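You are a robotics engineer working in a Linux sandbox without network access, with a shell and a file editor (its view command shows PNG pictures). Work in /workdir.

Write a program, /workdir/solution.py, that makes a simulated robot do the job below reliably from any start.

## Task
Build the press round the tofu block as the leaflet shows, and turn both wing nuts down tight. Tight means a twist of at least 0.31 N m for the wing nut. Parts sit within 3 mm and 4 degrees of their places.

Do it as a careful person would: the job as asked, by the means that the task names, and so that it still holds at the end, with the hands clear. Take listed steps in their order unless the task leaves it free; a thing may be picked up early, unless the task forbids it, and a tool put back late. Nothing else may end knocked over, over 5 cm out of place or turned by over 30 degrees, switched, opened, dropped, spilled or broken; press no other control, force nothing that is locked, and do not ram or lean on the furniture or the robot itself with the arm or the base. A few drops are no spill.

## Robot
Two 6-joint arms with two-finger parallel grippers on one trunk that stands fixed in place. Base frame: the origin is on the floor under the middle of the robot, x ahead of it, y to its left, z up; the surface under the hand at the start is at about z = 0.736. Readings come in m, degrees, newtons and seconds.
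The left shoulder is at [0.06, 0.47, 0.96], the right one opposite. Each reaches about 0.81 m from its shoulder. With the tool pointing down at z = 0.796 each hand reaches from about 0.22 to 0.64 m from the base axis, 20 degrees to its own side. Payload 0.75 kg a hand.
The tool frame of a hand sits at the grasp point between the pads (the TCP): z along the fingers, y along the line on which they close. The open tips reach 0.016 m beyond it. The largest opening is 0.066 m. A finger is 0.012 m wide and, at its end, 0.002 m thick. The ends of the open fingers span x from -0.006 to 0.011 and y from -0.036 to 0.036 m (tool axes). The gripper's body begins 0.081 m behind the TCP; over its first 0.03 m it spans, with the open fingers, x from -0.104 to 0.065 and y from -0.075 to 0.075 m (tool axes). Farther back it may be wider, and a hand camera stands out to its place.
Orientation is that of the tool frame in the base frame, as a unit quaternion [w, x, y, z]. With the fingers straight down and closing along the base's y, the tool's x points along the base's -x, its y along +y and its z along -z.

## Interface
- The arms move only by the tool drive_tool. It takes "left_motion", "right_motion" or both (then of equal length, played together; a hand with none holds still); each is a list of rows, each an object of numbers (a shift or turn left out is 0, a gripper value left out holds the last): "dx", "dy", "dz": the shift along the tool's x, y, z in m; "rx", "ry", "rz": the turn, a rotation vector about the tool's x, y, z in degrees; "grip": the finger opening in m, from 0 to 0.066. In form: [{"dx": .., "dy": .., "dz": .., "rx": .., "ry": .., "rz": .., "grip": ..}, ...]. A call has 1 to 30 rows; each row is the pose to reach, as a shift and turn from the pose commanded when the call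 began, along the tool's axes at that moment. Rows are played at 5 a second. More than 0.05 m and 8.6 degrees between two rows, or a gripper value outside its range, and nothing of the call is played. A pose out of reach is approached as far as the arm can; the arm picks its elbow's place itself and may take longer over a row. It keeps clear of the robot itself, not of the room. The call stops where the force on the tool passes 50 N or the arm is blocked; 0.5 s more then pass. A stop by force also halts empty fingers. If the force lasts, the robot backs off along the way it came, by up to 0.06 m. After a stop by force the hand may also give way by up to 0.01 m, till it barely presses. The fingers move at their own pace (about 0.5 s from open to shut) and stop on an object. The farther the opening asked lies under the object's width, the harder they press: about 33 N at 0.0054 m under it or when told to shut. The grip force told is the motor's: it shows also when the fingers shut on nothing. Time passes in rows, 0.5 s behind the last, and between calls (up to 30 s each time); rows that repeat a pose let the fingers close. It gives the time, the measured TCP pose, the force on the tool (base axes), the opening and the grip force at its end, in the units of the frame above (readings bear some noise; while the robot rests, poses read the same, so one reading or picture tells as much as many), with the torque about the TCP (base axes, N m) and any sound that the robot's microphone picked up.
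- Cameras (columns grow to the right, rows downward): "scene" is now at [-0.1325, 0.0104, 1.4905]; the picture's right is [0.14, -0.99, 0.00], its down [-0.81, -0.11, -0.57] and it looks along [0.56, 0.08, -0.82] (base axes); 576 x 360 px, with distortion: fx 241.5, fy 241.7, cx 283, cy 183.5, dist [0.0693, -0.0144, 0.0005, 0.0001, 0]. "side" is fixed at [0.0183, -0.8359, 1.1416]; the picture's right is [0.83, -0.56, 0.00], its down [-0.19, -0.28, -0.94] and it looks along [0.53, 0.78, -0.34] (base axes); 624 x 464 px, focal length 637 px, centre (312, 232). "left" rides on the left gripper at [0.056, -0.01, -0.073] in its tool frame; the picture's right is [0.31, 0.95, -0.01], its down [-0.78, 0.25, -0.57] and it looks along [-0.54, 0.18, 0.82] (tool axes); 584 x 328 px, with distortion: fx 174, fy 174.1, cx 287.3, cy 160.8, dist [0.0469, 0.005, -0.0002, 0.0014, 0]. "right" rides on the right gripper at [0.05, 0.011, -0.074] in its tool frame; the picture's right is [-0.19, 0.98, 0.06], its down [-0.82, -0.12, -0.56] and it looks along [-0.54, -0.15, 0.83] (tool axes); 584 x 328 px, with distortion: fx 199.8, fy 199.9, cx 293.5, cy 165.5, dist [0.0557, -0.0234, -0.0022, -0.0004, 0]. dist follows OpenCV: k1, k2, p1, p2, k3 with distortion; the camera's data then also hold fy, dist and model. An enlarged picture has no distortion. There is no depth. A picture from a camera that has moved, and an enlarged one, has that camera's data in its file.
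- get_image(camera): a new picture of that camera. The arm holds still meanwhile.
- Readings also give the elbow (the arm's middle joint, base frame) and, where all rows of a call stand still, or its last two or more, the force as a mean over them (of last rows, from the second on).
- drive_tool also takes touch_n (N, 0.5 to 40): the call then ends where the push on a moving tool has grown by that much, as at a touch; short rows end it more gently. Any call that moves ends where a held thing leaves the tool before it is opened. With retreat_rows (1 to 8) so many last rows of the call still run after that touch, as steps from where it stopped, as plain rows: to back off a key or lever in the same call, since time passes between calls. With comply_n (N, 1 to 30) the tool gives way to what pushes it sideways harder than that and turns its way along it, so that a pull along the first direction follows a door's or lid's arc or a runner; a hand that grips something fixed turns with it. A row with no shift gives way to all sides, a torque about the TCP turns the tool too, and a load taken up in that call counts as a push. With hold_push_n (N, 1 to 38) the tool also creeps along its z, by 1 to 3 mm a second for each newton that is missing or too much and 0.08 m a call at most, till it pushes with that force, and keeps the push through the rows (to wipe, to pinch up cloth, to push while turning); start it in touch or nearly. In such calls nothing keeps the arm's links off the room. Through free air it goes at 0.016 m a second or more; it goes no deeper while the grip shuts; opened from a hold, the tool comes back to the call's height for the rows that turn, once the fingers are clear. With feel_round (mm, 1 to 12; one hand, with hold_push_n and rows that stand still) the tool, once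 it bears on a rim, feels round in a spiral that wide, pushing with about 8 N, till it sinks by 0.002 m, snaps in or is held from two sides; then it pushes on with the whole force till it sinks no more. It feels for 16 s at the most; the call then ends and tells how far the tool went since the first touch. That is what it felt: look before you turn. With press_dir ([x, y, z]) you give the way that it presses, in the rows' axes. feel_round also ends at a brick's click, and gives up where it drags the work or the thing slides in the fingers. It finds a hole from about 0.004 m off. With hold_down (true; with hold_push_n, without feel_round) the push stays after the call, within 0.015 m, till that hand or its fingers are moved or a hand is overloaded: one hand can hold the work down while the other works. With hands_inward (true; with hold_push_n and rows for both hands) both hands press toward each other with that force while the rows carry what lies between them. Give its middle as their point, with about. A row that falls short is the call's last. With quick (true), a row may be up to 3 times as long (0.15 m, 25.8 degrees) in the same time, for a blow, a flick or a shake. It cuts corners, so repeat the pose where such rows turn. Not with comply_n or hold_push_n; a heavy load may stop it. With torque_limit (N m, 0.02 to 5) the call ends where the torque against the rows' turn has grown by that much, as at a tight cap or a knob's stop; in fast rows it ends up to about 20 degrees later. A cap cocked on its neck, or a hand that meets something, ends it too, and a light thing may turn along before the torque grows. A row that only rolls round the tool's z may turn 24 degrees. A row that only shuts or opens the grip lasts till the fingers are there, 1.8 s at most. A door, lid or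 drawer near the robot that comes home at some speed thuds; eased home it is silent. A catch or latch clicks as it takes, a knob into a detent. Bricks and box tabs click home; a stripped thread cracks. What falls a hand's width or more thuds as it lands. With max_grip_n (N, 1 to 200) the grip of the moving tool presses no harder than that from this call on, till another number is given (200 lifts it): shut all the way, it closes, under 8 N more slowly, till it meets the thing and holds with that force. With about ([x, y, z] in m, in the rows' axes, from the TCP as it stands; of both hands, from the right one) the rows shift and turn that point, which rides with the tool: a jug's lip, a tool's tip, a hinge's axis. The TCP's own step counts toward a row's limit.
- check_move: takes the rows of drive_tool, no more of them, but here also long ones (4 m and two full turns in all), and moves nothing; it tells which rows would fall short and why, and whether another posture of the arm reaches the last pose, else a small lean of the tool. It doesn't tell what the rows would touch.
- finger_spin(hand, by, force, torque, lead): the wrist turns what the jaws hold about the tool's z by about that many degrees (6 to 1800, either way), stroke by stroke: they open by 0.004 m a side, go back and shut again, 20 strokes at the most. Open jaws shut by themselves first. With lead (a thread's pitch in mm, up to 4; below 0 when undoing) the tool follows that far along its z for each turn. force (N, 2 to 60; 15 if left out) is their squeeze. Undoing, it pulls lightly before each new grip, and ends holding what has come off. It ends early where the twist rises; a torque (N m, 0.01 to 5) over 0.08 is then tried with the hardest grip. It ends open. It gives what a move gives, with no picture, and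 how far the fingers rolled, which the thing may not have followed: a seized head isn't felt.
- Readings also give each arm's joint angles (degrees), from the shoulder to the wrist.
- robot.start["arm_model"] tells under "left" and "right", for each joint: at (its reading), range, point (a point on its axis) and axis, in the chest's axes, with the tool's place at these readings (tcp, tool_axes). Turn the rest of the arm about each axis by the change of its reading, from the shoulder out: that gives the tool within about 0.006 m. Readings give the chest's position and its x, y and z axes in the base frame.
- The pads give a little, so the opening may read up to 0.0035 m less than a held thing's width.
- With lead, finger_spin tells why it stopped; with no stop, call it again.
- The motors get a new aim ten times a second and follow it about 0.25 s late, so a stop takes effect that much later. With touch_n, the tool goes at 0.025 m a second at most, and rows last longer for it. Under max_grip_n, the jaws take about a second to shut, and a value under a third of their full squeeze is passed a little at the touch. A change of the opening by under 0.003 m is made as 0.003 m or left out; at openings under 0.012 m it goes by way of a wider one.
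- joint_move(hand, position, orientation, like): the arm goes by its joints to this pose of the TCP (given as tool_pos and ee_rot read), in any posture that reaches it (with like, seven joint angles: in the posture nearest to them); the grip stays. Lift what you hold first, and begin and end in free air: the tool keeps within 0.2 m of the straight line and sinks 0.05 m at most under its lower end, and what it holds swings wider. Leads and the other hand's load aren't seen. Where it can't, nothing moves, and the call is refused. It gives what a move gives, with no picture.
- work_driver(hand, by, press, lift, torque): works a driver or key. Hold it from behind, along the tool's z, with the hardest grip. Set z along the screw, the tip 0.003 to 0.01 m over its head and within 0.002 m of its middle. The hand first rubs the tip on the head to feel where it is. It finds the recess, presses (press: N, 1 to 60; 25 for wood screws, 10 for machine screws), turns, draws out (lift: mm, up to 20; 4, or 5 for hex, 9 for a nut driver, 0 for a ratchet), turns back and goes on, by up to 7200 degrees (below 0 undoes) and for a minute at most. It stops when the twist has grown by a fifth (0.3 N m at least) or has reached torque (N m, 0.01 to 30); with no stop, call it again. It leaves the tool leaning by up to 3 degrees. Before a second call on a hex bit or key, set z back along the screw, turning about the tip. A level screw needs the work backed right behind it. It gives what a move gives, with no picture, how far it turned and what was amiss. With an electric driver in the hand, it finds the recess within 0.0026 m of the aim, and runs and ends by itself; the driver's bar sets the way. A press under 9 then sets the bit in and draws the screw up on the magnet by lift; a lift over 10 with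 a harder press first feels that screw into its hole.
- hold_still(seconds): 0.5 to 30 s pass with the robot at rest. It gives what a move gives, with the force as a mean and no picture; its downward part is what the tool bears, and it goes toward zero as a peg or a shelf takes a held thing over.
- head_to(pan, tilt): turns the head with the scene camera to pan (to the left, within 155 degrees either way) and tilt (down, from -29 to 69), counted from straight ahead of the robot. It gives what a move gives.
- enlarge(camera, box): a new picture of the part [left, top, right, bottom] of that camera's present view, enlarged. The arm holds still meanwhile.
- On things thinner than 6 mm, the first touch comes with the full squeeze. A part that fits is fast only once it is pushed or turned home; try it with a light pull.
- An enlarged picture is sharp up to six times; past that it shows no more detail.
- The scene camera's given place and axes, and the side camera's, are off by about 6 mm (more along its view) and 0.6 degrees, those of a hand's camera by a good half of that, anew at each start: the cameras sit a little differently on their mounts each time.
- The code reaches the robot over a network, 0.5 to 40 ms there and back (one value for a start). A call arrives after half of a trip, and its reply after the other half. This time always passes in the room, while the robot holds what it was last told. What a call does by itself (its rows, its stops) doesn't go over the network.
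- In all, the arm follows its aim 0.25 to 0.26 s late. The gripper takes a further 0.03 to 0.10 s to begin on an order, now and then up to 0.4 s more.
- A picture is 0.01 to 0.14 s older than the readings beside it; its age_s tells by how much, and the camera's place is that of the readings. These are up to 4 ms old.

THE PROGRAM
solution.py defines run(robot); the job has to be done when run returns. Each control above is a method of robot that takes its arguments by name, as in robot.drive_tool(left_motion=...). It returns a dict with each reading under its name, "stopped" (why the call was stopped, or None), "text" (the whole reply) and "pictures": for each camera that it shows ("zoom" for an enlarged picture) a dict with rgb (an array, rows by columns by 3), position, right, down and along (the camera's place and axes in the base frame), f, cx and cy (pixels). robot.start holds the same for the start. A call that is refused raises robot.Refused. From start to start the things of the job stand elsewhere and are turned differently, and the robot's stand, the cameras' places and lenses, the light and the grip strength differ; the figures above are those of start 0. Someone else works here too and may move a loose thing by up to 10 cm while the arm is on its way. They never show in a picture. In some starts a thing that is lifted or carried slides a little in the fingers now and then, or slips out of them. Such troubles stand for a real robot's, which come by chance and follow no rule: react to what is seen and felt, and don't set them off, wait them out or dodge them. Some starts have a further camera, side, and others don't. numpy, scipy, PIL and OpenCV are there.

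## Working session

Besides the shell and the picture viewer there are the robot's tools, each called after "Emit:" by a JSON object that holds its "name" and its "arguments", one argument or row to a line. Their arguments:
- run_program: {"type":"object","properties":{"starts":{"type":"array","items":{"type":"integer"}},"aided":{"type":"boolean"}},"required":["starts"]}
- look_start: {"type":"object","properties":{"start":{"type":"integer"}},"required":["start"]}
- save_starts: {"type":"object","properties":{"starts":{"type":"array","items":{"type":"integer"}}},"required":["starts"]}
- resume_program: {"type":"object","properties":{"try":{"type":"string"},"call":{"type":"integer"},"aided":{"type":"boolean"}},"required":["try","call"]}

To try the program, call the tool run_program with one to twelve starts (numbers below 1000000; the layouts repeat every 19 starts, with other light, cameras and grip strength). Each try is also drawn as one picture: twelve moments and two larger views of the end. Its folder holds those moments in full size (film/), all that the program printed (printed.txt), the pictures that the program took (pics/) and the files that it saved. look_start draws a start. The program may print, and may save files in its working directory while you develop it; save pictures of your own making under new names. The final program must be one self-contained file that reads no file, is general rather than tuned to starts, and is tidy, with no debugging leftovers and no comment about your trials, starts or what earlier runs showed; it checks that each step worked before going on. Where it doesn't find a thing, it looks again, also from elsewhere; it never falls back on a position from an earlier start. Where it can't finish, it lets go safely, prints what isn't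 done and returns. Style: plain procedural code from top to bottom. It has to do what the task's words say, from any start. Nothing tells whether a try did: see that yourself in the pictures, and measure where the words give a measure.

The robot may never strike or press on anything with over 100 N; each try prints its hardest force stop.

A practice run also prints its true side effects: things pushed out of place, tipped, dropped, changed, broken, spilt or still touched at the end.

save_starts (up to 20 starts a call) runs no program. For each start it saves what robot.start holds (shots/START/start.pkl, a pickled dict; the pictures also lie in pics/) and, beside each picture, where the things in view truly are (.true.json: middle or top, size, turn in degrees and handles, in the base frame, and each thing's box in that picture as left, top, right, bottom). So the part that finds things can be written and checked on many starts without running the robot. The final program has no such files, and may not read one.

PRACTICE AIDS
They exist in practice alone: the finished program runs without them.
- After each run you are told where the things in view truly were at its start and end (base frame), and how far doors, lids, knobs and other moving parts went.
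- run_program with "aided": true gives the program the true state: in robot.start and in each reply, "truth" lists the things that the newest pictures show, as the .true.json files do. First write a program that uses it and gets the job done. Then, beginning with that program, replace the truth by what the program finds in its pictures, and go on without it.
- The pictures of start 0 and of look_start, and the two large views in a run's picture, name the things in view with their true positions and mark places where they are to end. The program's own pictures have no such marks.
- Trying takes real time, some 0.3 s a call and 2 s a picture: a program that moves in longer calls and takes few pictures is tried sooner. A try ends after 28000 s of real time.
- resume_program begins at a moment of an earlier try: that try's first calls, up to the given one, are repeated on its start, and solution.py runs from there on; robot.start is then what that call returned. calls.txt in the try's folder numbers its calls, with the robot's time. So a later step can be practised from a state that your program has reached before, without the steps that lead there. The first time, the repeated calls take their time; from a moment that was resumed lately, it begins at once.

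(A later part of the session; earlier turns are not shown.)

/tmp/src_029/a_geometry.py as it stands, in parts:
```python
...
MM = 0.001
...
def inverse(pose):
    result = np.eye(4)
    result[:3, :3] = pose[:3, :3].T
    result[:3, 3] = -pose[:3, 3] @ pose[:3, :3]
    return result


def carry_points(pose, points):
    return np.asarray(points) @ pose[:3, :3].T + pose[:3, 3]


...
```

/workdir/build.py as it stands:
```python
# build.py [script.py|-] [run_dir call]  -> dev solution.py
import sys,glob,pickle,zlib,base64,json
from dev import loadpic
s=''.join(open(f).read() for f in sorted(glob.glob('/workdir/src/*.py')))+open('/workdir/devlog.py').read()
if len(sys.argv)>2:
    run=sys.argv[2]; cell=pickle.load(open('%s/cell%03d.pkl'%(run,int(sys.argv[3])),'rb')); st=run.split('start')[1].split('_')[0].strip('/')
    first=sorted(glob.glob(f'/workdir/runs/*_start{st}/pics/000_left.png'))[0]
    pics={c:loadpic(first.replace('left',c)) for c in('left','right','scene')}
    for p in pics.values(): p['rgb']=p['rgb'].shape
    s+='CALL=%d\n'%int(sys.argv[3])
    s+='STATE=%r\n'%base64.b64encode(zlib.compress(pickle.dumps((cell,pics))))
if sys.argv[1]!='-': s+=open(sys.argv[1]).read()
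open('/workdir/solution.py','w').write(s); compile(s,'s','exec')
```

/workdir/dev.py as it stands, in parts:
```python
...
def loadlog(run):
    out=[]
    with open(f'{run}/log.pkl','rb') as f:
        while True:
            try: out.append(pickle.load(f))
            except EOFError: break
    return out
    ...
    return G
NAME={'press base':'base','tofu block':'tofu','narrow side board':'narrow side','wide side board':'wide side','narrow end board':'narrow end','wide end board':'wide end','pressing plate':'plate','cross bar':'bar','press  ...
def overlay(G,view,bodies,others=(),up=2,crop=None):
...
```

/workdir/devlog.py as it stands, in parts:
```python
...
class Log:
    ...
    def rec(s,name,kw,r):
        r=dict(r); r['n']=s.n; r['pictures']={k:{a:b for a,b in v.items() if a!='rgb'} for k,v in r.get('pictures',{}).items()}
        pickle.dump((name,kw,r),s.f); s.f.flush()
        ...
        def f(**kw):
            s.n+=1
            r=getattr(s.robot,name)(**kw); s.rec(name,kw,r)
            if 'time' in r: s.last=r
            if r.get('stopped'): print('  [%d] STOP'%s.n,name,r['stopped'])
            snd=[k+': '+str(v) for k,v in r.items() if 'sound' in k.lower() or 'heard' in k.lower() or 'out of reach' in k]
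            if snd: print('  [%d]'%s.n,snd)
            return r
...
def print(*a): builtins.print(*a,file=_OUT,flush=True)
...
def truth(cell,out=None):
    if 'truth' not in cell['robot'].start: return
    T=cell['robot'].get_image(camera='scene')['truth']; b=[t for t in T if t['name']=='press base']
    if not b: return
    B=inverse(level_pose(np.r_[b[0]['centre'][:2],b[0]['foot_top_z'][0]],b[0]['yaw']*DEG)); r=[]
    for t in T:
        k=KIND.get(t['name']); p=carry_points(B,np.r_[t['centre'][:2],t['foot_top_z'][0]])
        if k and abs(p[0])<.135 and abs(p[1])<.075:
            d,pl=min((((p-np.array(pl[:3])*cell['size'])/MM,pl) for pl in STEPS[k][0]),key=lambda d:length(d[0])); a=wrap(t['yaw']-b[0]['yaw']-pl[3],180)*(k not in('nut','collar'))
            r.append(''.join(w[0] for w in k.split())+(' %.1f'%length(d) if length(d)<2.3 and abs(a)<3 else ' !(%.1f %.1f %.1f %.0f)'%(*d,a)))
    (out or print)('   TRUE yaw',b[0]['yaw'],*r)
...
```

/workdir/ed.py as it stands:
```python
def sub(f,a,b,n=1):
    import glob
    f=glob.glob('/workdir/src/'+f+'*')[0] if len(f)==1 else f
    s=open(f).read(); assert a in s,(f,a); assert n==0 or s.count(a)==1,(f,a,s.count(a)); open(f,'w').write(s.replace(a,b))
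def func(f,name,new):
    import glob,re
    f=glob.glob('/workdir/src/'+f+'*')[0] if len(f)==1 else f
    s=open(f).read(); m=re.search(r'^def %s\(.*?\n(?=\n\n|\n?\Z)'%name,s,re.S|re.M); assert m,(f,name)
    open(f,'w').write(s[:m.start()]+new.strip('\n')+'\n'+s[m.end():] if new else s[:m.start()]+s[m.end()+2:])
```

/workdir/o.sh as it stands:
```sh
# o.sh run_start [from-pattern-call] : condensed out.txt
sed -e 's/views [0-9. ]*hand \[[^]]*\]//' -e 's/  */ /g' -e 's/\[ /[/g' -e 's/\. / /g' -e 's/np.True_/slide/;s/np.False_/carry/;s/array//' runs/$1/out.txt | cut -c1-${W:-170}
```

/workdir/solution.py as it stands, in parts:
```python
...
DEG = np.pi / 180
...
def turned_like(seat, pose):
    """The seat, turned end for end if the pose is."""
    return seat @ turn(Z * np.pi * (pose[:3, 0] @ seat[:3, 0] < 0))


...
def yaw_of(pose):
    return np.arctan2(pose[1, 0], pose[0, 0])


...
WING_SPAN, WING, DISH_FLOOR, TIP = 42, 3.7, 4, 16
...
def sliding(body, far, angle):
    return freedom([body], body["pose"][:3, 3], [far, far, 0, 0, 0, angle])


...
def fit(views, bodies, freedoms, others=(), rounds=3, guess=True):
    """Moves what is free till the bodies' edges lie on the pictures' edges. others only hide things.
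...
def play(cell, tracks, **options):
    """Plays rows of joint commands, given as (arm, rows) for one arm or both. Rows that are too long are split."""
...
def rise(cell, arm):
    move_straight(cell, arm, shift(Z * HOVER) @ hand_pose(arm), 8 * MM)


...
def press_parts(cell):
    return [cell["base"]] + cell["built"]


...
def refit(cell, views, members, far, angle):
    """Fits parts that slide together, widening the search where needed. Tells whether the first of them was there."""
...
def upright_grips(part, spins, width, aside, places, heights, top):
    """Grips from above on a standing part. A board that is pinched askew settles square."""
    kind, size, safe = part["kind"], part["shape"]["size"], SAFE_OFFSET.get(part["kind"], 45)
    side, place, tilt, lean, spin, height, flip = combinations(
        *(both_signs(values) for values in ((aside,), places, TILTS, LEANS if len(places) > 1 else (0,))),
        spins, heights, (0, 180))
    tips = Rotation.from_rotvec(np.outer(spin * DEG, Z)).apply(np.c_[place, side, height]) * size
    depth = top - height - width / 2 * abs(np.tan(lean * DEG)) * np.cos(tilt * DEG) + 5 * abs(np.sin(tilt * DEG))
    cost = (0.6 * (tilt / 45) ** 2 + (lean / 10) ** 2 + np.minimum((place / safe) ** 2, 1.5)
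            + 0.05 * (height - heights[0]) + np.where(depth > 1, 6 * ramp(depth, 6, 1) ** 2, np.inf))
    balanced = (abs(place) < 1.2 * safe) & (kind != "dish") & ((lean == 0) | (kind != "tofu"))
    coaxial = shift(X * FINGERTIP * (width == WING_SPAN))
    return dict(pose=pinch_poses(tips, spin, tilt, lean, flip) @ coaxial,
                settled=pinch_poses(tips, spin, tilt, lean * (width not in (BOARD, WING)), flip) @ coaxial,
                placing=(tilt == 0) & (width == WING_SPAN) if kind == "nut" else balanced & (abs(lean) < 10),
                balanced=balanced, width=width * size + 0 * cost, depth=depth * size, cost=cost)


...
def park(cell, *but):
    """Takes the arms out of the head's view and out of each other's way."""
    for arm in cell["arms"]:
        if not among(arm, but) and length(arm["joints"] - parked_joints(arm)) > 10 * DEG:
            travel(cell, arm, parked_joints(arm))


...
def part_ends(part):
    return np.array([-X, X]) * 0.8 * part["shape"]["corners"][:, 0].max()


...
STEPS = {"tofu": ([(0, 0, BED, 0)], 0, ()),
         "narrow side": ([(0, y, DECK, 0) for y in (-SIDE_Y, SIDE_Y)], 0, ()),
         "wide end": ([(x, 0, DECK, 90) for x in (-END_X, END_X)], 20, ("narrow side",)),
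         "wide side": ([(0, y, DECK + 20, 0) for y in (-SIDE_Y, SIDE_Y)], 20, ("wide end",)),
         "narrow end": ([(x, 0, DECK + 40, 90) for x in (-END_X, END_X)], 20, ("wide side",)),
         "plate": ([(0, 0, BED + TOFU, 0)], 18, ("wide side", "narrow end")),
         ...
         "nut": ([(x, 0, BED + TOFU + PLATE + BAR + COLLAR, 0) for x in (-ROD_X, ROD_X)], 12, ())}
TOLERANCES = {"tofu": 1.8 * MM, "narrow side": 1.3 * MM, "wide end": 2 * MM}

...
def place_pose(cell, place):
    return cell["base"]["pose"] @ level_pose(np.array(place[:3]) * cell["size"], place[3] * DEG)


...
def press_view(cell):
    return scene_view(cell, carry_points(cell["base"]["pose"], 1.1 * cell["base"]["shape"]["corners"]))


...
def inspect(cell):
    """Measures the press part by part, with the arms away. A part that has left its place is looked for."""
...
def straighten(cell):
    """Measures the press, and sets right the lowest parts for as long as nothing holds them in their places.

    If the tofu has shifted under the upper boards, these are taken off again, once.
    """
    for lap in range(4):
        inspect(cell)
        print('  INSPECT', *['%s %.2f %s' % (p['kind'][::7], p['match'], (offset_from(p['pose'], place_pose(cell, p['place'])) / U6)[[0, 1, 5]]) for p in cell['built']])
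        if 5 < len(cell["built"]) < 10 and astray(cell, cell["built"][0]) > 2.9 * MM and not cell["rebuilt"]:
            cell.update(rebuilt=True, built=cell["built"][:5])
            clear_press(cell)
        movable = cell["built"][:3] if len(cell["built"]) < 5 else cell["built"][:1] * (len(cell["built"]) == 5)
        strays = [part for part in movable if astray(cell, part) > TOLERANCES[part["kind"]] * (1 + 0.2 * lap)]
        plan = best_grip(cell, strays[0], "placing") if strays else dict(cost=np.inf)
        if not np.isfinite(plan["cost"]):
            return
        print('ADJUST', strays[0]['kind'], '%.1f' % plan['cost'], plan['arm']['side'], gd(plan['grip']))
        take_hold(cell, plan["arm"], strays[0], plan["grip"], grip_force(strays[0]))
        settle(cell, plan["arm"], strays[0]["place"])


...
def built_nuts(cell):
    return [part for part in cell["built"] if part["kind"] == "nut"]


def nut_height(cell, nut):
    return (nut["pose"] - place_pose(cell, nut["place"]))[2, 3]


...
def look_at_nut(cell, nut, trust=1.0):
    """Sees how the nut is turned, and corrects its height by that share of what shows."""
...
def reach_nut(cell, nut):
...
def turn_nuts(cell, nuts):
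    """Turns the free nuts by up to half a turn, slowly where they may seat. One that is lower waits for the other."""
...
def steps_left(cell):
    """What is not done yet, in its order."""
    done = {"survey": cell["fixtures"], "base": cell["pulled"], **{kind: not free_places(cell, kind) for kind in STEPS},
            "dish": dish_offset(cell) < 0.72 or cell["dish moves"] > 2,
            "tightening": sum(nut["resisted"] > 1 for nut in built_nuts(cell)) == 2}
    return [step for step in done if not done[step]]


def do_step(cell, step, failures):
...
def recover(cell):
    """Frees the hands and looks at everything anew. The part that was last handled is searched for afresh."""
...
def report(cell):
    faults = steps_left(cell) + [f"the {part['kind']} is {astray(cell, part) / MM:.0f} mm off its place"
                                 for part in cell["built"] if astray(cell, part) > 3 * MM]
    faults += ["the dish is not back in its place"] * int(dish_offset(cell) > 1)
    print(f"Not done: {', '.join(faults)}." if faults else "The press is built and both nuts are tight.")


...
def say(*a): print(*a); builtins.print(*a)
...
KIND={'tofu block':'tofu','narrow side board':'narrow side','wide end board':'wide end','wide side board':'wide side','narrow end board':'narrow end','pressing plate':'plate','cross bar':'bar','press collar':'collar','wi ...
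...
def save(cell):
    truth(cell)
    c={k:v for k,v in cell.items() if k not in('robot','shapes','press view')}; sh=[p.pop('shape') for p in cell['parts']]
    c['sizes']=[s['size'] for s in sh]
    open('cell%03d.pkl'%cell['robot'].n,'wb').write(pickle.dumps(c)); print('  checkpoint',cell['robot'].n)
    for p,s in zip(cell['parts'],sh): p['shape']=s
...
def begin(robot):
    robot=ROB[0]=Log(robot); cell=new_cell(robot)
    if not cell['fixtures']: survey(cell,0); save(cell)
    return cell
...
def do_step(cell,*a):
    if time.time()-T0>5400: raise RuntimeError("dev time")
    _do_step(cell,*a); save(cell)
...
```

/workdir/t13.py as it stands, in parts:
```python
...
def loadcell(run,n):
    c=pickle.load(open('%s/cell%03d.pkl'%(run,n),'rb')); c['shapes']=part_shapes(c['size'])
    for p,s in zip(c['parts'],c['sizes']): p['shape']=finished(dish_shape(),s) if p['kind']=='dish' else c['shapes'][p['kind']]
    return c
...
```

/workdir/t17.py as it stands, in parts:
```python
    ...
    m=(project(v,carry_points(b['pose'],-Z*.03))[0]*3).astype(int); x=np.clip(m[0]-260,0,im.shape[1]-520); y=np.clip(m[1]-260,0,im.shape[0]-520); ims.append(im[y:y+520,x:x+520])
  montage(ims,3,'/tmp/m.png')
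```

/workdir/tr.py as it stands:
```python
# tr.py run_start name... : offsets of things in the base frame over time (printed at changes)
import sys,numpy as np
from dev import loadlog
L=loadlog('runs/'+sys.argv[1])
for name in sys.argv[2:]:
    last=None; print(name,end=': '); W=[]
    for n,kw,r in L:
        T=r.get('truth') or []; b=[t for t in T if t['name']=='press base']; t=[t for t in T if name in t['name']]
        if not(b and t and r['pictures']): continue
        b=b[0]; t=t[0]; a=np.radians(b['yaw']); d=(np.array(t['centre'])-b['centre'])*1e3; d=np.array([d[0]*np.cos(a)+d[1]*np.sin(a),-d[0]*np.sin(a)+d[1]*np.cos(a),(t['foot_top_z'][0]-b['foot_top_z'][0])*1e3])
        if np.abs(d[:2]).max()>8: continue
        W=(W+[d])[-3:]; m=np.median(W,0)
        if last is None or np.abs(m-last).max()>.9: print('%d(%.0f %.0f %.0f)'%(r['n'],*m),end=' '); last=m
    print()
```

```bash
cd /workdir; cat > pl.py <<'E'
# pl.py run_glob : own estimates of tofu/plate/bar offsets at the last checkpoints
from t13 import *
for run in sorted(glob.glob('runs/'+sys.argv[1])):
    ns=sorted(int(f.split('cell')[1][:-4]) for f in glob.glob(run+'/cell*')); out=[]
    C=[loadcell(run,n) for n in ns[-9:]]
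    for c in [next((c for c in C if len(c['built'])==k),None) for k in (12,14,15)]+[C[-1]]:
        if c and len(c['built'])>10: out.append(' '.join('%s%+.1f%+.1f'%(p['kind'][0],*(carry_points(inverse(c['base']['pose']),p['pose'][:3,3])/MM)[:2]) for p in c['built'] if p['kind'] in('tofu','plate','bar'))[0 if c is C[-1] else 10:])
    print(run[14:].rjust(3),'%.3f'%(c['size']/MM),' | '.join(out))
E
PYTHONPATH=$PYTHONPATH:/workdir python pl.py '030*'; PYTHONPATH=$PYTHONPATH:/workdir python pl.py '028*'; for s in 1 60 61; do python tr.py 030_start$s plate | cut -c1-700; done
```

```text
  0 1.031 p-3.3+1.3 b-0.9-0.4 | p-2.7+1.9 b-0.6-0.1 | p-3.3+1.5 b-0.6-0.4 | t+0.0+0.8 p+0.7+0.0 b+1.6-0.0
  1 1.080 p-0.1-0.4 b-0.6-0.4 | p+0.5-0.1 b-0.3-0.5 | p+0.7+2.0 b-0.7+0.1 | t-0.4+0.2 p+3.4+3.0 b+1.6+0.5
 23 1.053 p-0.8+1.1 b+0.1+0.6 | p-0.8+0.7 b-0.1+0.9 | p-1.0+0.5 b+0.0+1.1 | t-1.5+0.9 p+2.4-1.4 b+1.3+1.9
 57 1.030 p+0.2-0.8 b+0.6+0.2 | p+1.5-0.9 b+0.7+0.1 | p+0.7-0.6 b+0.8+0.1 | t+0.5-0.7 p+2.4-0.5 b+1.5+0.7
 58 1.078 p-1.5-1.1 b-0.6+0.3 | p+1.7-1.1 b+0.6-0.1 | p+1.1-2.0 b+0.7-1.0 | t-1.3-0.5 p+2.5-1.5 b+1.6+1.4
 59 0.962 p-0.2-1.1 b-0.8-0.1 | t+0.4+1.4 p+0.8-1.1 b-0.4-0.1 | t+0.4+1.4 p+0.8-1.1 b-0.4-0.1
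  6 0.996 
 60 1.029 p+1.4-0.8 b+1.4+1.1 | p+1.5-0.5 b+1.5+0.2 | p+1.1-0.0 b+1.5-0.6 | t-0.9-0.0 p+1.7-3.0 b+1.6+0.6
 61 1.055 p-0.5-0.6 b+1.1+1.5 | p-0.6-0.6 b+1.4+0.2 | p-0.8-1.6 b+1.3-0.5 | t-0.8-1.5 p-2.8-2.9 b-0.3-1.2
 62 1.011 p-1.9+1.2 b-0.1+0.2 | p-0.0+1.9 b+1.0-0.2 | p-0.7+1.2 b+0.8-0.2 | t-0.9+0.4 p+1.3-0.7 b+1.5+1.0
 64 1.035 p-0.8+0.3 b-0.2+1.0 | p-0.2+0.3 b-0.4+1.0 | p-1.3+0.6 b-0.7+1.0 | t-1.0+1.7 p-1.9-1.5 b-1.2+0.2
 65 0.998 p-0.8-1.1 b+0.9+0.7 | p-0.2-1.1 b+1.1+1.0 | p-0.6-1.3 b+1.1+0.7 | t+0.0-0.9 p-0.0-1.8 b+1.6+0.1
 19 1.030 
 20 1.079 
 21 0.962 
 22 1.027 
 24 1.011 
 27 0.998 
 38 1.029 p-0.5+0.5 b-0.6+0.9 | p-0.1+0.4 b+0.3+0.2 | p-0.1+0.4 b+0.1+0.3 | t-0.3+1.1 p+2.1+0.5 b+1.7+0.9
 39 1.081 p-0.8-1.3 b+0.1-0.3 | p-1.0-1.5 b-0.4-0.5 | p-1.3-1.4 b-0.4-0.6 | t+1.1+0.7 p-1.8-1.2 b-0.8-0.2
 40 0.961 p-0.4-0.4 b+1.1+0.7 | p-0.0-0.5 b+1.5+0.1 | p-0.4-0.4 b+1.4+0.4 | t-0.7+3.9 p-0.8+0.1 b+1.6+1.4
 43 1.011 p+0.2-0.2 b-0.1+0.2 | p+0.5-0.9 b-0.4-0.5 | p+0.5+0.3 b+0.1+1.4 | t-0.1-0.3 p+1.3-1.7 b+0.5+0.1
 45 1.035 p+0.8+0.9 b-0.4-0.7 | p+1.1+1.2 b+0.6+0.3 | p-0.0+1.2 b+0.5+0.7 | t+1.0+1.1 p-0.8+0.7 b-1.1-1.0
 46 1.000 p-0.4+0.1 b-0.7-0.7 | p-0.1-0.2 b-0.6-0.9 | p-0.7+0.4 b-1.2-0.7 | t-0.2+0.6 p-0.5+0.3 b-0.9+0.4
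plate: 691(1 3 110) 695(1 1 100) 714(-0 1 71) 979(0 -1 71) 1055(-1 -1 71) 1097(-1 -2 71) 1256(-1 -3 71) 1283(-1 -2 71) 1352(-1 -3 71) 1383(-1 -2 71) 1400(-2 -3 71) 1418(-1 -2 71) 1437(-1 -3 71) 1466(-2 -2 71) 1499(-1 -3 71) 1518(-2 -2 71) 1534(-3 -2 71) 1548(-3 -2 70) 1562(-4 -2 70) 1581(-3 -2 70) 1604(-3 -2 69) 
plate: 548(1 0 106) 553(1 -1 93) 575(-1 -0 67) 752(-2 -0 67) 803(-1 -0 69) 808(-1 -0 67) 1007(-2 1 67) 1066(-1 1 67) 1090(-2 1 67) 1104(-1 2 67) 1173(-2 2 67) 1232(-1 3 67) 1248(-2 2 67) 1300(-1 3 67) 1353(-1 2 67) 1483(-1 3 67) 
plate: 680(0 1 106) 684(2 -0 98) 701(0 0 70) 785(0 1 70) 835(0 0 70) 880(1 -0 70) 937(1 1 70) 1022(1 2 70) 1082(0 1 70) 1103(1 1 70) 1121(2 1 70) 1138(1 1 70) 1156(2 2 70) 1191(1 2 70) 1206(2 2 70) 1239(1 2 70) 1270(2 2 70) 1287(1 2 70) 1304(2 2 70) 1327(3 2 70) 1380(3 3 70) 1410(2 3 70) 1461(3 2 70) 1582(2 2 70) 
```

```bash
cd /workdir; cat nl.sh; sh nl.sh 030_start1 | cut -c1-260 | tail -45
```

```text
W=2000 ./o.sh $1 | sed -n '/STROKE/,$p' | grep -E "STROKE|WIND|Trouble|TRUE|PUSHED|AGAIN" | sed -e 's/ STROKE//' -e 's/TRUE yaw \([-0-9.]*\) t \(!([^)]*)\|[0-9.]*\).* p \(!([^)]*)\|[0-9.]*\).*/TRUE \1 t \2 p \3/' | uniq | awk '/^ t[0-9]/{ if($2+0<1.3) printf "%s |", $0; next} /WIND/{printf " [%s %s @%s..%s n%d]",substr($2,1,1),$3,$4,$NF,NF-4; next} /PUSHED/{printf " %s+%s=%s;",substr($2,1,1),$3,$4; next} {print ""; print}'
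 t2287 1.14* 1.47* | t2304 0.36 0.77* | t2333 0.87* 0.13 | t2356 -0.01* 0.22* | t2375 -0.89 -0.50* | t2397 -0.52* -1.12 | t2425 -1.33* -0.97* | [r t2480 @-5.1:-0.01..11.9:0.09 n17] r+11=0; [l t2512 @-6.4:0.06..3.3:0.57 n14] l+1=1; t2515 -1.91* -1.93 | [r t2549
 TRUE -95.0 t 2.3 p !(-2.8 -2.3 -2.3 1)

built 15 real 3351 Trouble: stopped in row 5 (left hand): the held thing left the tool; t Trouble: the narrow side has been moved Trouble: stopped in row 8 (right hand): the held thing left the tool; Trouble: stopped in row 5 (left hand): the held thing left t
```

```bash
cd /workdir; cat > cr.py <<'E'
# cr.py run starts... : plot of true offsets (base frame, x=world y, y=-world x) over time -> /tmp/m.png
import sys,numpy as np,cv2
from dev import loadlog
from scipy.ndimage import gaussian_filter1d as G
ims=[]
for st in sys.argv[2:]:
    L=loadlog('runs/%s_start%s'%(sys.argv[1],st)); S={}; t=0
    for n,kw,r in L:
        t=r.get('time',t); T=r.get('truth') or []; b=[x for x in T if x['name']=='press base']
        if not(b and r['pictures']): continue
        b=b[0]; a=np.radians(b['yaw']%180)
        for x in T:
            d=(np.array(x['centre'])-b['centre'])*1e3; d=np.array([t,d[0]*np.cos(a)+d[1]*np.sin(a),-d[0]*np.sin(a)+d[1]*np.cos(a),(x['foot_top_z'][0]-b['foot_top_z'][0])*1e3])
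            k=x['name']
            if k=='wing nut' and abs(abs(d[1])-103)<14 and abs(d[2])<4: S.setdefault(k+'+-'[int(d[1]<0)],[]).append(d)
            elif abs(d[1:3]).max()<8: S.setdefault(k,[]).append(d)
    S={k:np.array(v) for k,v in S.items()}; t0=S['pressing plate'][0,0]; W,H=760,170
    im=np.full((H,W,3),255,np.uint8); fx=lambda T:(T-t0)/(t-t0)*(W-10); fy=lambda v:H/2-v*20
    for v in range(-4,5): cv2.line(im,(0,int(fy(v))),(W,int(fy(v))),(150,)*3 if v%3==0 else (230,)*3)
    def line(T,v,c,w): cv2.polylines(im,[np.c_[fx(T),fy(v)].astype(np.int32)],False,c,w,cv2.LINE_AA)
    for k,cs,w in(('tofu block',((170,170,255),(255,200,150)),1),('cross bar',((0,140,255),(160,0,160)),1),('pressing plate',((0,0,220),(220,0,0)),2)):
        for i in(1,2): line(S[k][:,0],G(S[k][:,i],7,mode='nearest'),cs[i-1],w)
    for k in('wing nut+','wing nut-'):
        if k in S: line(S[k][:,0],(G(S[k][:,3],3)-S[k][-1,3])/2-4,(0,150,0) if '+' in k else (0,0,0),1)
    cv2.putText(im,'%s  %d s'%(st,t-t0),(4,14),0,.5,(0,0,0)); ims.append(im)
if len(ims)%2: ims.append(0*ims[0])
cv2.imwrite('/tmp/m.png',np.vstack([np.hstack(ims[i:i+2]) for i in range(0,len(ims),2)]))
E
python cr.py 030 0 1 23 57 58 60 61 62 64 65
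```

```text
(no output)
```

View /tmp/m.png

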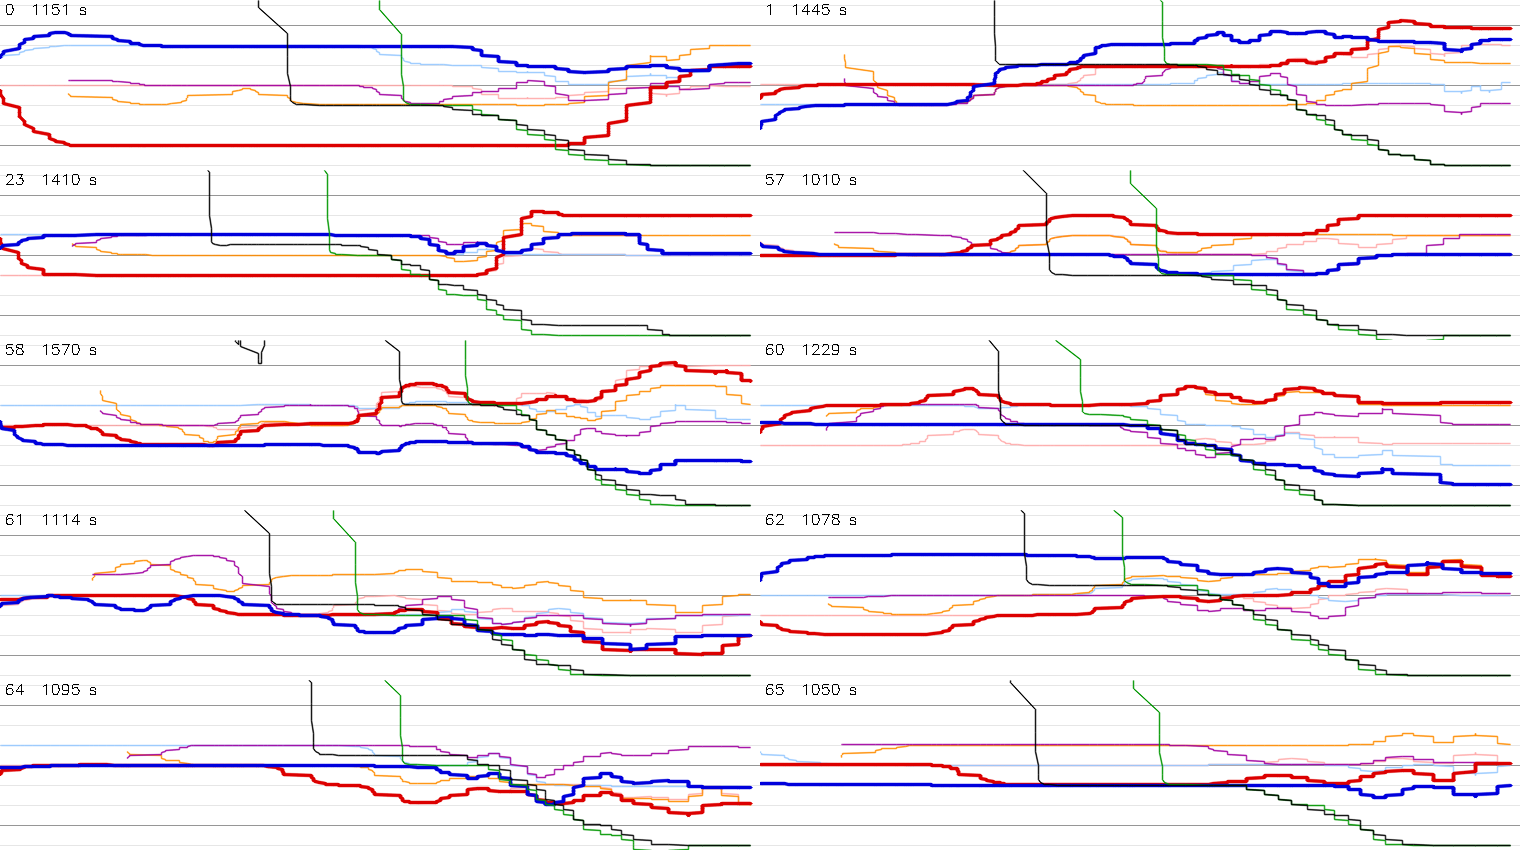

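```bash
cd /workdir; cat /tmp/n.py; for s in 0 62; do W=140 ./o.sh 030_start$s | grep -B12 -A1 "PLACED plate" | cut -c1-130; done
```

```text
T0=time.time(); _next_step=next_step
def next_step(cell):
    if time.time()-T0>2400: raise RuntimeError("dev time")
    return _next_step(cell)
def run(robot):
    import traceback
    global straighten
    for k in ('narrow side','wide end','wide side','narrow end'): del STEPS[k]
    STEPS['plate']=(STEPS['plate'][0],0,()); straighten=inspect
    for k in ('narrow side board','wide end board','wide side board','narrow end board'): del KIND[k]
    cell=None
    try: cell=begin(robot); work(cell); inspect(cell); save(cell); truth(cell,say)
    except Exception as e: print(traceback.format_exc()); say('EXC',repr(e)[:200])
    say('built',cell and len(cell['built']),'next',cell and _next_step(cell) and _next_step(cell)[0].__name__,'real %.0f'%(time.time()-T0),'troubles',open('out.txt').read().count('Trouble'))
 sink 17.0 [-0.9 -1.2 15.3 -1.1 0.3 -0.4]
 sink 14.4 [0.7 0.2 14.6 -0.8 -0.1 -0.1]
 sink 12.2 [0.5 -0.4 11.7 -1 0.1 -0.1]
 sink 10.0 [0 -0.3 9.8 -1.1 0.3 0.1]
 sink 7.8 [0 -0.1 8.1 -1.1 0.3 -0.1]
 sink 5.6 [-0.7 -1.2 2.9 -1.6 0.6 -0.1]
 centre [0.8 -1.3 2.9 -1.6 0.6 -0.2] 2.3
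 centre [1.3 0.9 3.4 -1 0.5 -0.1] 1.1
 sink 1.3 [0.1 0.2 1.4 -0.3 0.3 -0.3]
 sink -0.9 [-1.5 -2.6 -1.9 -0.8 0.6 -0.1]
 opened 33.9
 [565] look plate m 0.93/217 moved [-0.5 -0.1 2.2 1.2 -0.3 0.7]
 PLACED plate [-1.5 -2.6 0.4 0.4 0.3 0.3]
 TRUE yaw -91.0 t 2.0 ns 0.7 ns 0.5 we 1.0 we 1.7 ws 2.0 ws 0.8 ne 1.9 ne 1.6 p !(3.1 -2.9 -0.1 0)
 centre [0.5 0.6 -1.6 -0.1 0.4 -0.1] 0.7
 sink 17.4 [0.3 -0 17.5 -0.3 0.5 0.2]
 sink 15.2 [0.6 0.4 14.1 -0.3 0.6 -0.1]
 sink 13.0 [0.5 0.3 13.2 -0.4 0.6 0.1]
 sink 10.8 [0 -0.6 11.2 -0.7 0.8 0.1]
 sink 8.6 [0 -0.6 8.9 -0.8 0.9 0.1]
 sink 6.4 [0.8 0.5 6.8 -0.6 0.7 0.1]
 sink 4.2 [0.2 -0.2 4 -0.2 0.6 0 ]
 centre [0.5 -0.3 4 -0.2 0.6 0.3] 0.6
 sink 1.8 [-1.2 -2 0.3 -0.5 0.9 0 ]
 opened 39.300000000000004
 [569] look plate m 0.97/182 moved [-0.3 0.4 -0.1 0.9 -0.3 0.4]
 PLACED plate [-1.8 -1.5 0.3 0.4 0.6 0.6]
 TRUE yaw -90.0 t 1.2 ns 0.8 ns 1.4 we 1.1 we 0.8 ws 1.3 ws 1.3 ne 1.3 ne 0.4 p !(2.0 -2.0 0.3 0)
```

```bash
cd /workdir; cat > /tmp/e.py <<'E'
from ed import *
sub('h','width=width * size + 0 * cost, depth','width=np.full(len(cost), width * size), depth')
sub('k','"wide end": 2 * MM}','"wide end": 2 * MM, "plate": 1.5 * MM}')
func('k','astray','''
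def astray(cell, part, ends=1.0):
    """How far a built part is from its place, at that share of the way from its middle to its farther end."""
    seat, points = turned_like(place_pose(cell, part["place"]), part["pose"]), ends * part_ends(part)
    return np.linalg.norm(carry_points(part["pose"], points) - carry_points(seat, points), axis=1).max()
''')
sub('n','astray(cell, part) / MM','astray(cell, part, 0) / MM'); sub('n','astray(cell, part) > 3','astray(cell, part, 0) > 3')
sub('k','''        movable = cell["built"][:3] if len(cell["built"]) < 5 else cell["built"][:1] * (len(cell["built"]) == 5)
''','''        count = len(cell["built"])
        movable = cell["built"][:3 if count < 5 else int(count == 5)] + cell["built"][9:] * (count == 10)
''')
E
PYTHONPATH=$PYTHONPATH:/workdir python /tmp/e.py
cat > /tmp/x1.py <<'E'
T0=time.time()
def measure(cell,tag):
    B=cell['base']; v=[press_view(cell)]; press=press_parts(cell)
    refit(cell,v,press,2*MM,1.5*DEG)
    for i in range(2): fit(v,press[:4],[sliding(p,0.7*MM,0.6*DEG) for p in press[:4]],cell['parts'][:0]+press[4:])
    print('M',tag,'t%.0f'%cell['robot'].last['time'],'base %.1f %.1f %.1f'%(*B['pose'][:2,3]/MM,yaw_of(B['pose'])/DEG),*['%s %.2f %.2f'%(p['kind'],*((p['pose']-B['pose'])[:2,3]/MM)) for p in press[1:4]],'h %.1f'%(nut_height(cell,press[-1])/MM))
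MODE=dict(slow=0,roll=1); _sg=set_grip; _rh=roll_hands
def set_grip(cell,arm,opening,force=200):
    if MODE['slow'] and opening<0.02:
        w=(WING_SPAN if opening==0 else 16.5)*cell['size']
        for arm['grip'],limit in ((w+10*MM,200),(opening,5),(opening,5),(opening,200)):
            play(cell,[(arm,[arm['command']]*4)],max_grip_n=limit); print('      slow t%.1f'%cell['robot'].last['time'],arm['opening']/MM,cell['robot'].last[arm['side']+'_gripper_force'])
    else: _sg(cell,arm,opening,force)
def roll_hands(cell,nuts,heading,*a,**k):
    if 'torque_limit' in k and not MODE['roll']: return True
    return _rh(cell,nuts,heading,*a,**k)
def run(robot):
    import traceback
    global straighten
    for k in ('narrow side','wide end','wide side','narrow end'): del STEPS[k]
    STEPS['plate']=(STEPS['plate'][0],0,()); straighten=inspect
    for k in ('narrow side board','wide end board','wide side board','narrow end board'): del KIND[k]
    try:
        cell=begin(robot); bad=0
        while steps_left(cell)[0] not in('dish','tightening'):
            try: do_step(cell,steps_left(cell)[0],0); save(cell)
            except Failed as e:
                print('Trouble',e); bad+=1; recover(cell)
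                if bad>3: raise
            if len(cell['built'])>2: park(cell); measure(cell,'built%d'%len(cell['built']))
        inspect(cell); nuts=built_nuts(cell)
        for nut in nuts: reach_nut(cell,nut)
        for i in range(3): measure(cell,'rest')
        for slow,roll in [(0,0),(1,0)]*4+[(0,1),(1,1)]*4:
            MODE.update(slow=slow,roll=roll); turn_nuts(cell,nuts)
            for nut in nuts: look_at_nut(cell,nut,0.4)
            measure(cell,'slow%d_roll%d'%(slow,roll))
        for nut in nuts: rise(cell,nut['arm'])
    except Exception as e: print(traceback.format_exc()); say('EXC',repr(e)[:200])
    say('real %.0f'%(time.time()-T0))
E
cp /tmp/x1.py x1.py; python build.py /tmp/x1.py && python lint.py solution.py
```

```text
UNDEFINED STATE in new_cell
unused local run {'straighten', 'i'}
shadows run {'straighten'}
unused local measure {'i'}
```

Emit:
{"name": "run_program", "arguments": {
  "starts": [76,79,83,84,82],
  "aided": true
}}

```text
start 76: the program ran to its end; ended at 1005 s after 636 calls; force stops 0; side effects: tp nut is still touched; tp nut is still touched; picture: runs/031_start76/film.png
truly, at the start (base frame, m): press base middle [0.459, -0.061, 0.808], turned -88.0 degrees; tofu block middle [0.627, -0.06, 0.761], turned 99.0 degrees; narrow side board middle [0.411, 0.181, 0.747], turned -97.0 degrees; narrow side board middle [0.48, 0.214, 0.747], turned -110.0 degrees; wide end board middle [0.433, -0.247, 0.757], turned 7.0 degrees; wide end board middle [0.39, -0.29, 0.757], turned -25.0 degrees; wide side board middle [0.57, 0.168, 0.757], turned -94.0 degrees; wide side board middle [0.616, 0.169, 0.757], turned -90.0 degrees; narrow end board middle [0.426, -0.342, 0.747], turned 5.0 degrees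; narrow end board middle [0.474, -0.399, 0.747], turned -6.0 degrees; pressing plate middle [0.624, -0.236, 0.754], turned -63.0 degrees; cross bar middle [0.69, 0.232, 0.746], turned -107.0 degrees; press collar middle [0.517, 0.362, 0.742], turned -59.0 degrees; press collar middle [0.544, 0.313, 0.742], turned -84.0 degrees; wing nut middle [0.487, -0.465, 0.747], turned -88.0 degrees; wing nut middle [0.627, -0.422, 0.747], turned -55.0 degrees
truly, at the end (base frame, m): press base middle [0.354, -0.042, 0.808], turned -92.0 degrees; tofu block middle [0.355, -0.042, 0.784], turned 88.0 degrees; narrow side board middle [0.411, 0.181, 0.747], turned -97.0 degrees; narrow side board middle [0.48, 0.214, 0.747], turned -110.0 degrees; wide end board middle [0.433, -0.247, 0.757], turned 7.0 degrees; wide end board middle [0.39, -0.29, 0.757], turned -25.0 degrees; wide side board middle [0.57, 0.168, 0.757], turned -94.0 degrees; wide side board middle [0.616, 0.169, 0.757], turned -90.0 degrees; narrow end board middle [0.426, -0.342, 0.747], turned 5.0 degrees; narrow end board middle [0.474, -0.399, 0.747], turned -6.0 degrees; pressing plate middle [0.356, -0.04, 0.822], turned -92.0 degrees; cross bar middle [0.355, -0.041, 0.849], turned -93.0 degrees; press collar middle [0.35, -0.148, 0.863], turned 25.0 degrees; press collar middle [0.359, 0.064, 0.863], turned -29.0 degrees; wing nut middle [0.35, -0.148, 0.884], turned 150.0 degrees; wing nut middle [0.359, 0.064, 0.884], turned 44.0 degrees
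EXC Failed("the fingers missed a nut's wings")
real 934

start 79: the program ran to its end; ended at 879 s after 541 calls; force stops 0; side effects: tp nut is still touched; tp nut is still touched; picture: runs/031_start79/film.png
truly, at the start (base frame, m): press base middle [0.497, 0.027, 0.818], turned -94.0 degrees; tofu block middle [0.661, 0.044, 0.772], turned -98.0 degrees; narrow side board middle [0.38, 0.29, 0.758], turned -133.0 degrees; narrow side board middle [0.496, 0.26, 0.758], turned -65.0 degrees; wide end board middle [0.472, -0.18, 0.768], turned 16.0 degrees; wide end board middle [0.542, -0.22, 0.768], turned 3.0 degrees; wide side board middle [0.551, 0.288, 0.768], turned -78.0 degrees; wide side board middle [0.599, 0.251, 0.768], turned -86.0 degrees; narrow end board middle [0.521, -0.27, 0.758], turned 18.0 degrees; narrow end board middle [0.445, -0.324, 0.758], turned -7.0 degrees; pressing plate middle [0.708, -0.196, 0.765], turned -101.0 degrees; cross bar middle [0.687, 0.328, 0.757], turned -98.0 degrees; press collar middle [0.531, 0.491, 0.753], turned -78.0 degrees; press collar middle [0.447, 0.453, 0.753], turned -108.0 degrees; wing nut middle [0.562, -0.353, 0.758], turned -30.0 degrees; wing nut middle [0.69, -0.345, 0.758], turned -39.0 degrees
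truly, at the end (base frame, m): press base middle [0.351, -0.038, 0.818], turned -91.0 degrees; tofu block middle [0.351, -0.038, 0.795], turned -91.0 degrees; narrow side board middle [0.38, 0.29, 0.758], turned -133.0 degrees; narrow side board middle [0.496, 0.26, 0.758], turned -65.0 degrees; wide end board middle [0.472, -0.18, 0.768], turned 16.0 degrees; wide end board middle [0.542, -0.22, 0.768], turned 3.0 degrees; wide side board middle [0.551, 0.288, 0.768], turned -78.0 degrees; wide side board middle [0.599, 0.251, 0.768], turned -86.0 degrees; narrow end board middle [0.521, -0.27, 0.758], turned 18.0 degrees; narrow end board middle [0.445, -0.324, 0.758], turned -7.0 degrees; pressing plate middle [0.352, -0.037, 0.833], turned -91.0 degrees; cross bar middle [0.35, -0.036, 0.859], turned -91.0 degrees; press collar middle [0.354, 0.068, 0.874], turned 13.0 degrees; press collar middle [0.35, -0.144, 0.874], turned 73.0 degrees; wing nut middle [0.349, -0.143, 0.897], turned 152.0 degrees; wing nut middle [0.354, 0.068, 0.897], turned 51.0 degrees
EXC Failed("the fingers missed a nut's wings")
real 737

start 83: the program ran to its end; ended at 1467 s after 811 calls; force stops 0; side effects: tp nut is still touched; tp nut is still touched; picture: runs/031_start83/film.png
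truly, at the start (base frame, m): press base middle [0.473, -0.073, 0.821], turned -100.0 degrees; tofu block middle [0.612, -0.112, 0.774], turned 95.0 degrees; narrow side board middle [0.437, 0.186, 0.76], turned -99.0 degrees; narrow side board middle [0.495, 0.2, 0.76], turned -97.0 degrees; wide end board middle [0.421, -0.241, 0.77], turned 6.0 degrees; wide end board middle [0.402, -0.306, 0.77], turned 1.0 degrees; wide side board middle [0.592, 0.159, 0.77], turned -87.0 degrees; wide side board middle [0.641, 0.218, 0.77], turned -103.0 degrees; narrow end board middle [0.526, -0.349, 0.76], turned -6.0 degrees; narrow end board middle [0.473, -0.385, 0.76], turned -18.0 degrees; pressing plate middle [0.634, -0.302, 0.767], turned -76.0 degrees; cross bar middle [0.701, 0.199, 0.759], turned -99.0 degrees; press collar middle [0.472, 0.353, 0.755], turned -101.0 degrees; press collar middle [0.57, 0.356, 0.755], turned -139.0 degrees; wing nut middle [0.587, -0.478, 0.76], turned -12.0 degrees; wing nut middle [0.644, -0.466, 0.76], turned -103.0 degrees
truly, at the end (base frame, m): press base middle [0.354, -0.037, 0.821], turned -89.0 degrees; tofu block middle [0.355, -0.037, 0.797], turned 92.0 degrees; narrow side board middle [0.437, 0.186, 0.76], turned -99.0 degrees; narrow side board middle [0.495, 0.2, 0.76], turned -97.0 degrees; wide end board middle [0.421, -0.241, 0.77], turned 6.0 degrees; wide end board middle [0.402, -0.306, 0.77], turned 1.0 degrees; wide side board middle [0.592, 0.159, 0.77], turned -87.0 degrees; wide side board middle [0.618, 0.216, 0.77], turned -84.0 degrees; narrow end board middle [0.526, -0.349, 0.76], turned -6.0 degrees; narrow end board middle [0.473, -0.385, 0.76], turned -18.0 degrees; pressing plate middle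 [0.356, -0.037, 0.835], turned -88.0 degrees; cross bar middle [0.355, -0.037, 0.862], turned -89.0 degrees; press collar middle [0.352, 0.069, 0.877], turned -101.0 degrees; press collar middle [0.357, -0.144, 0.877], turned 120.0 degrees; wing nut middle [0.357, -0.144, 0.9], turned 154.0 degrees; wing nut middle [0.352, 0.069, 0.9], turned -129.0 degrees
EXC Failed("the fingers missed a nut's wings")
real 1250

start 84: the program ran to its end; ended at 975 s after 615 calls; force stops 0; side effects: tp nut is still touched; tp nut is still touched; picture: runs/031_start84/film.png
truly, at the start (base frame, m): press base middle [0.545, -0.009, 0.8], turned -105.0 degrees; tofu block middle [0.671, -0.09, 0.755], turned -92.0 degrees; narrow side board middle [0.426, 0.132, 0.741], turned -86.0 degrees; narrow side board middle [0.527, 0.234, 0.741], turned -97.0 degrees; wide end board middle [0.505, -0.188, 0.751], turned 21.0 degrees; wide end board middle [0.496, -0.27, 0.751], turned 41.0 degrees; wide side board middle [0.581, 0.231, 0.751], turned -101.0 degrees; wide side board middle [0.636, 0.224, 0.751], turned -90.0 degrees; narrow end board middle [0.509, -0.355, 0.741], turned -15.0 degrees; narrow end board middle [0.551, -0.439, 0.741], turned -6.0 degrees; pressing plate middle [0.676, -0.277, 0.748], turned -48.0 degrees; cross bar middle [0.702, 0.211, 0.74], turned -84.0 degrees; press collar middle [0.571, 0.357, 0.736], turned -44.0 degrees; press collar middle [0.524, 0.392, 0.736], turned -72.0 degrees; wing nut middle [0.727, -0.431, 0.741], turned -76.0 degrees; wing nut middle [0.655, -0.441, 0.741], turned -82.0 degrees
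truly, at the end (base frame, m): press base middle [0.351, -0.033, 0.8], turned -91.0 degrees; tofu block middle [0.351, -0.032, 0.777], turned -90.0 degrees; narrow side board middle [0.404, 0.216, 0.741], turned -86.0 degrees; narrow side board middle [0.527, 0.234, 0.741], turned -97.0 degrees; wide end board middle [0.505, -0.188, 0.751], turned 21.0 degrees; wide end board middle [0.496, -0.27, 0.751], turned 41.0 degrees; wide side board middle [0.581, 0.231, 0.751], turned -101.0 degrees; wide side board middle [0.636, 0.224, 0.751], turned -90.0 degrees; narrow end board middle [0.509, -0.355, 0.741], turned -15.0 degrees; narrow end board middle [0.551, -0.439, 0.741], turned -6.0 degrees; pressing plate middle [0.35, -0.033, 0.814], turned 90.0 degrees; cross bar middle [0.351, -0.033, 0.84], turned -91.0 degrees; press collar middle [0.352, 0.07, 0.854], turned -97.0 degrees; press collar middle [0.35, -0.136, 0.854], turned -61.0 degrees; wing nut middle [0.353, 0.07, 0.875], turned 45.0 degrees; wing nut middle [0.349, -0.136, 0.875], turned 156.0 degrees
EXC Failed("the fingers missed a nut's wings")
real 907

start 82: the program ran to its end; ended at 828 s after 517 calls; force stops 0; side effects: tp nut is still touched; tp nut is still touched; picture: runs/031_start82/film.png
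truly, at the start (base frame, m): press base middle [0.492, -0.068, 0.813], turned -80.0 degrees; tofu block middle [0.644, -0.077, 0.768], turned 92.0 degrees; narrow side board middle [0.442, 0.191, 0.754], turned -94.0 degrees; narrow side board middle [0.483, 0.218, 0.754], turned -99.0 degrees; wide end board middle [0.514, -0.218, 0.764], turned 3.0 degrees; wide end board middle [0.474, -0.263, 0.764], turned -23.0 degrees; wide side board middle [0.57, 0.241, 0.764], turned -98.0 degrees; wide side board middle [0.63, 0.201, 0.764], turned -87.0 degrees; narrow end board middle [0.511, -0.34, 0.754], turned -13.0 degrees; narrow end board middle [0.5, -0.404, 0.754], turned -3.0 degrees; pressing plate middle [0.638, -0.274, 0.761], turned -71.0 degrees; cross bar middle [0.699, 0.21, 0.753], turned -80.0 degrees; press collar middle [0.499, 0.366, 0.749], turned -82.0 degrees; press collar middle [0.57, 0.376, 0.749], turned -82.0 degrees; wing nut middle [0.647, -0.468, 0.754], turned -97.0 degrees; wing nut middle [0.575, -0.435, 0.754], turned -98.0 degrees
truly, at the end (base frame, m): press base middle [0.348, -0.034, 0.813], turned -90.0 degrees; tofu block middle [0.348, -0.034, 0.79], turned 90.0 degrees; narrow side board middle [0.442, 0.191, 0.754], turned -94.0 degrees; narrow side board middle [0.483, 0.218, 0.754], turned -99.0 degrees; wide end board middle [0.514, -0.218, 0.764], turned 3.0 degrees; wide end board middle [0.474, -0.263, 0.764], turned -23.0 degrees; wide side board middle [0.57, 0.241, 0.764], turned -98.0 degrees; wide side board middle [0.63, 0.201, 0.764], turned -87.0 degrees; narrow end board middle [0.511, -0.34, 0.754], turned -13.0 degrees; narrow end board middle [0.5, -0.404, 0.754], turned -3.0 degrees; pressing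 plate middle [0.348, -0.034, 0.827], turned -89.0 degrees; cross bar middle [0.349, -0.035, 0.853], turned -90.0 degrees; press collar middle [0.348, -0.136, 0.867], turned 115.0 degrees; press collar middle [0.347, 0.069, 0.867], turned -60.0 degrees; wing nut middle [0.348, 0.069, 0.889], turned 50.0 degrees; wing nut middle [0.348, -0.136, 0.889], turned 155.0 degrees
EXC Failed("the fingers missed a nut's wings")
real 717
```

```bash
cd /workdir; for s in 76 79 82; do echo == $s; grep -E "^M|slow t" runs/031_start$s/out.txt | cut -c1-120 | tail -18; done
```

```text
== 76
      slow t962.8 26.599999999999998 0.0
      slow t964.7 16.0 7.9
      slow t966.0 16.0 7.1
      slow t967.4 16.0 9.6
      slow t969.6 52.8 0.1
      slow t971.7 42.9 7.0
      slow t973.0 42.9 6.6
      slow t974.3 42.2 31.0
M slow1_roll0 t976 base 361.0 -37.2 88.7 tofu 1.19 -0.17 plate 1.23 1.89 bar 0.50 1.17 h 5.4
M slow0_roll0 t986 base 361.7 -38.2 88.0 tofu 1.31 -0.20 plate 1.40 1.85 bar 0.63 1.14 h 5.5
      slow t992.4 52.8 0.0
      slow t994.5 42.9 5.7
      slow t995.8 42.9 6.1
      slow t997.1 42.2 32.2
      slow t998.6 52.8 0.0
      slow t1002.5 16.7 7.1
      slow t1003.8 16.7 6.6
      slow t1005.1 16.0 32.7
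== 79
M built3 t469 base 368.6 -32.3 90.0 tofu -0.15 -0.16 plate 0.18 0.33 bar -1.35 1.69 h 0.0
M built4 t550 base 368.6 -32.2 90.0 tofu -0.17 -0.16 plate 0.17 0.33 bar -1.31 1.66 h 0.0
M built5 t622 base 368.5 -32.1 90.0 tofu -0.18 -0.15 plate 0.12 0.34 bar -1.30 1.65 h 0.0
M built6 t704 base 367.4 -33.0 89.3 tofu -0.14 -0.14 plate 0.33 0.39 bar -1.25 1.64 h 7.9
M built7 t836 base 367.5 -32.7 89.3 tofu -0.11 -0.16 plate 0.30 0.32 bar -1.41 1.57 h 8.1
M rest t865 base 367.5 -32.7 89.3 tofu -0.12 -0.14 plate 0.33 0.32 bar -1.39 1.59 h 8.3
M rest t865 base 367.5 -32.7 89.3 tofu -0.11 -0.14 plate 0.33 0.35 bar -1.39 1.60 h 8.3
M rest t865 base 367.5 -32.7 89.3 tofu -0.11 -0.14 plate 0.33 0.35 bar -1.38 1.61 h 8.3
== 82
M built3 t420 base 364.6 -36.9 90.6 tofu -0.06 -0.21 plate -0.44 -0.69 bar 0.88 -1.24 h 0.0
M built4 t497 base 364.6 -36.6 90.6 tofu -0.04 -0.19 plate -0.44 -0.70 bar 1.04 -1.41 h 0.0
M built5 t577 base 364.5 -36.6 90.6 tofu -0.05 -0.16 plate -0.44 -0.67 bar 0.87 -1.27 h 0.0
M built6 t652 base 363.9 -37.8 90.5 tofu -0.07 -0.10 plate -0.53 -0.61 bar 0.84 -1.28 h 6.9
M built7 t793 base 366.8 -35.7 90.9 tofu 0.01 -0.23 plate -0.38 -0.67 bar 0.89 -1.28 h 7.4
M rest t819 base 366.8 -35.7 90.9 tofu 0.02 -0.27 plate -0.37 -0.70 bar 0.85 -1.04 h 7.8
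M rest t819 base 366.7 -35.7 90.9 tofu 0.01 -0.20 plate -0.37 -0.69 bar 0.89 -1.24 h 7.8
M rest t819 base 366.7 -35.7 90.9 tofu 0.01 -0.20 plate -0.36 -0.68 bar 0.90 -1.27 h 7.8
```

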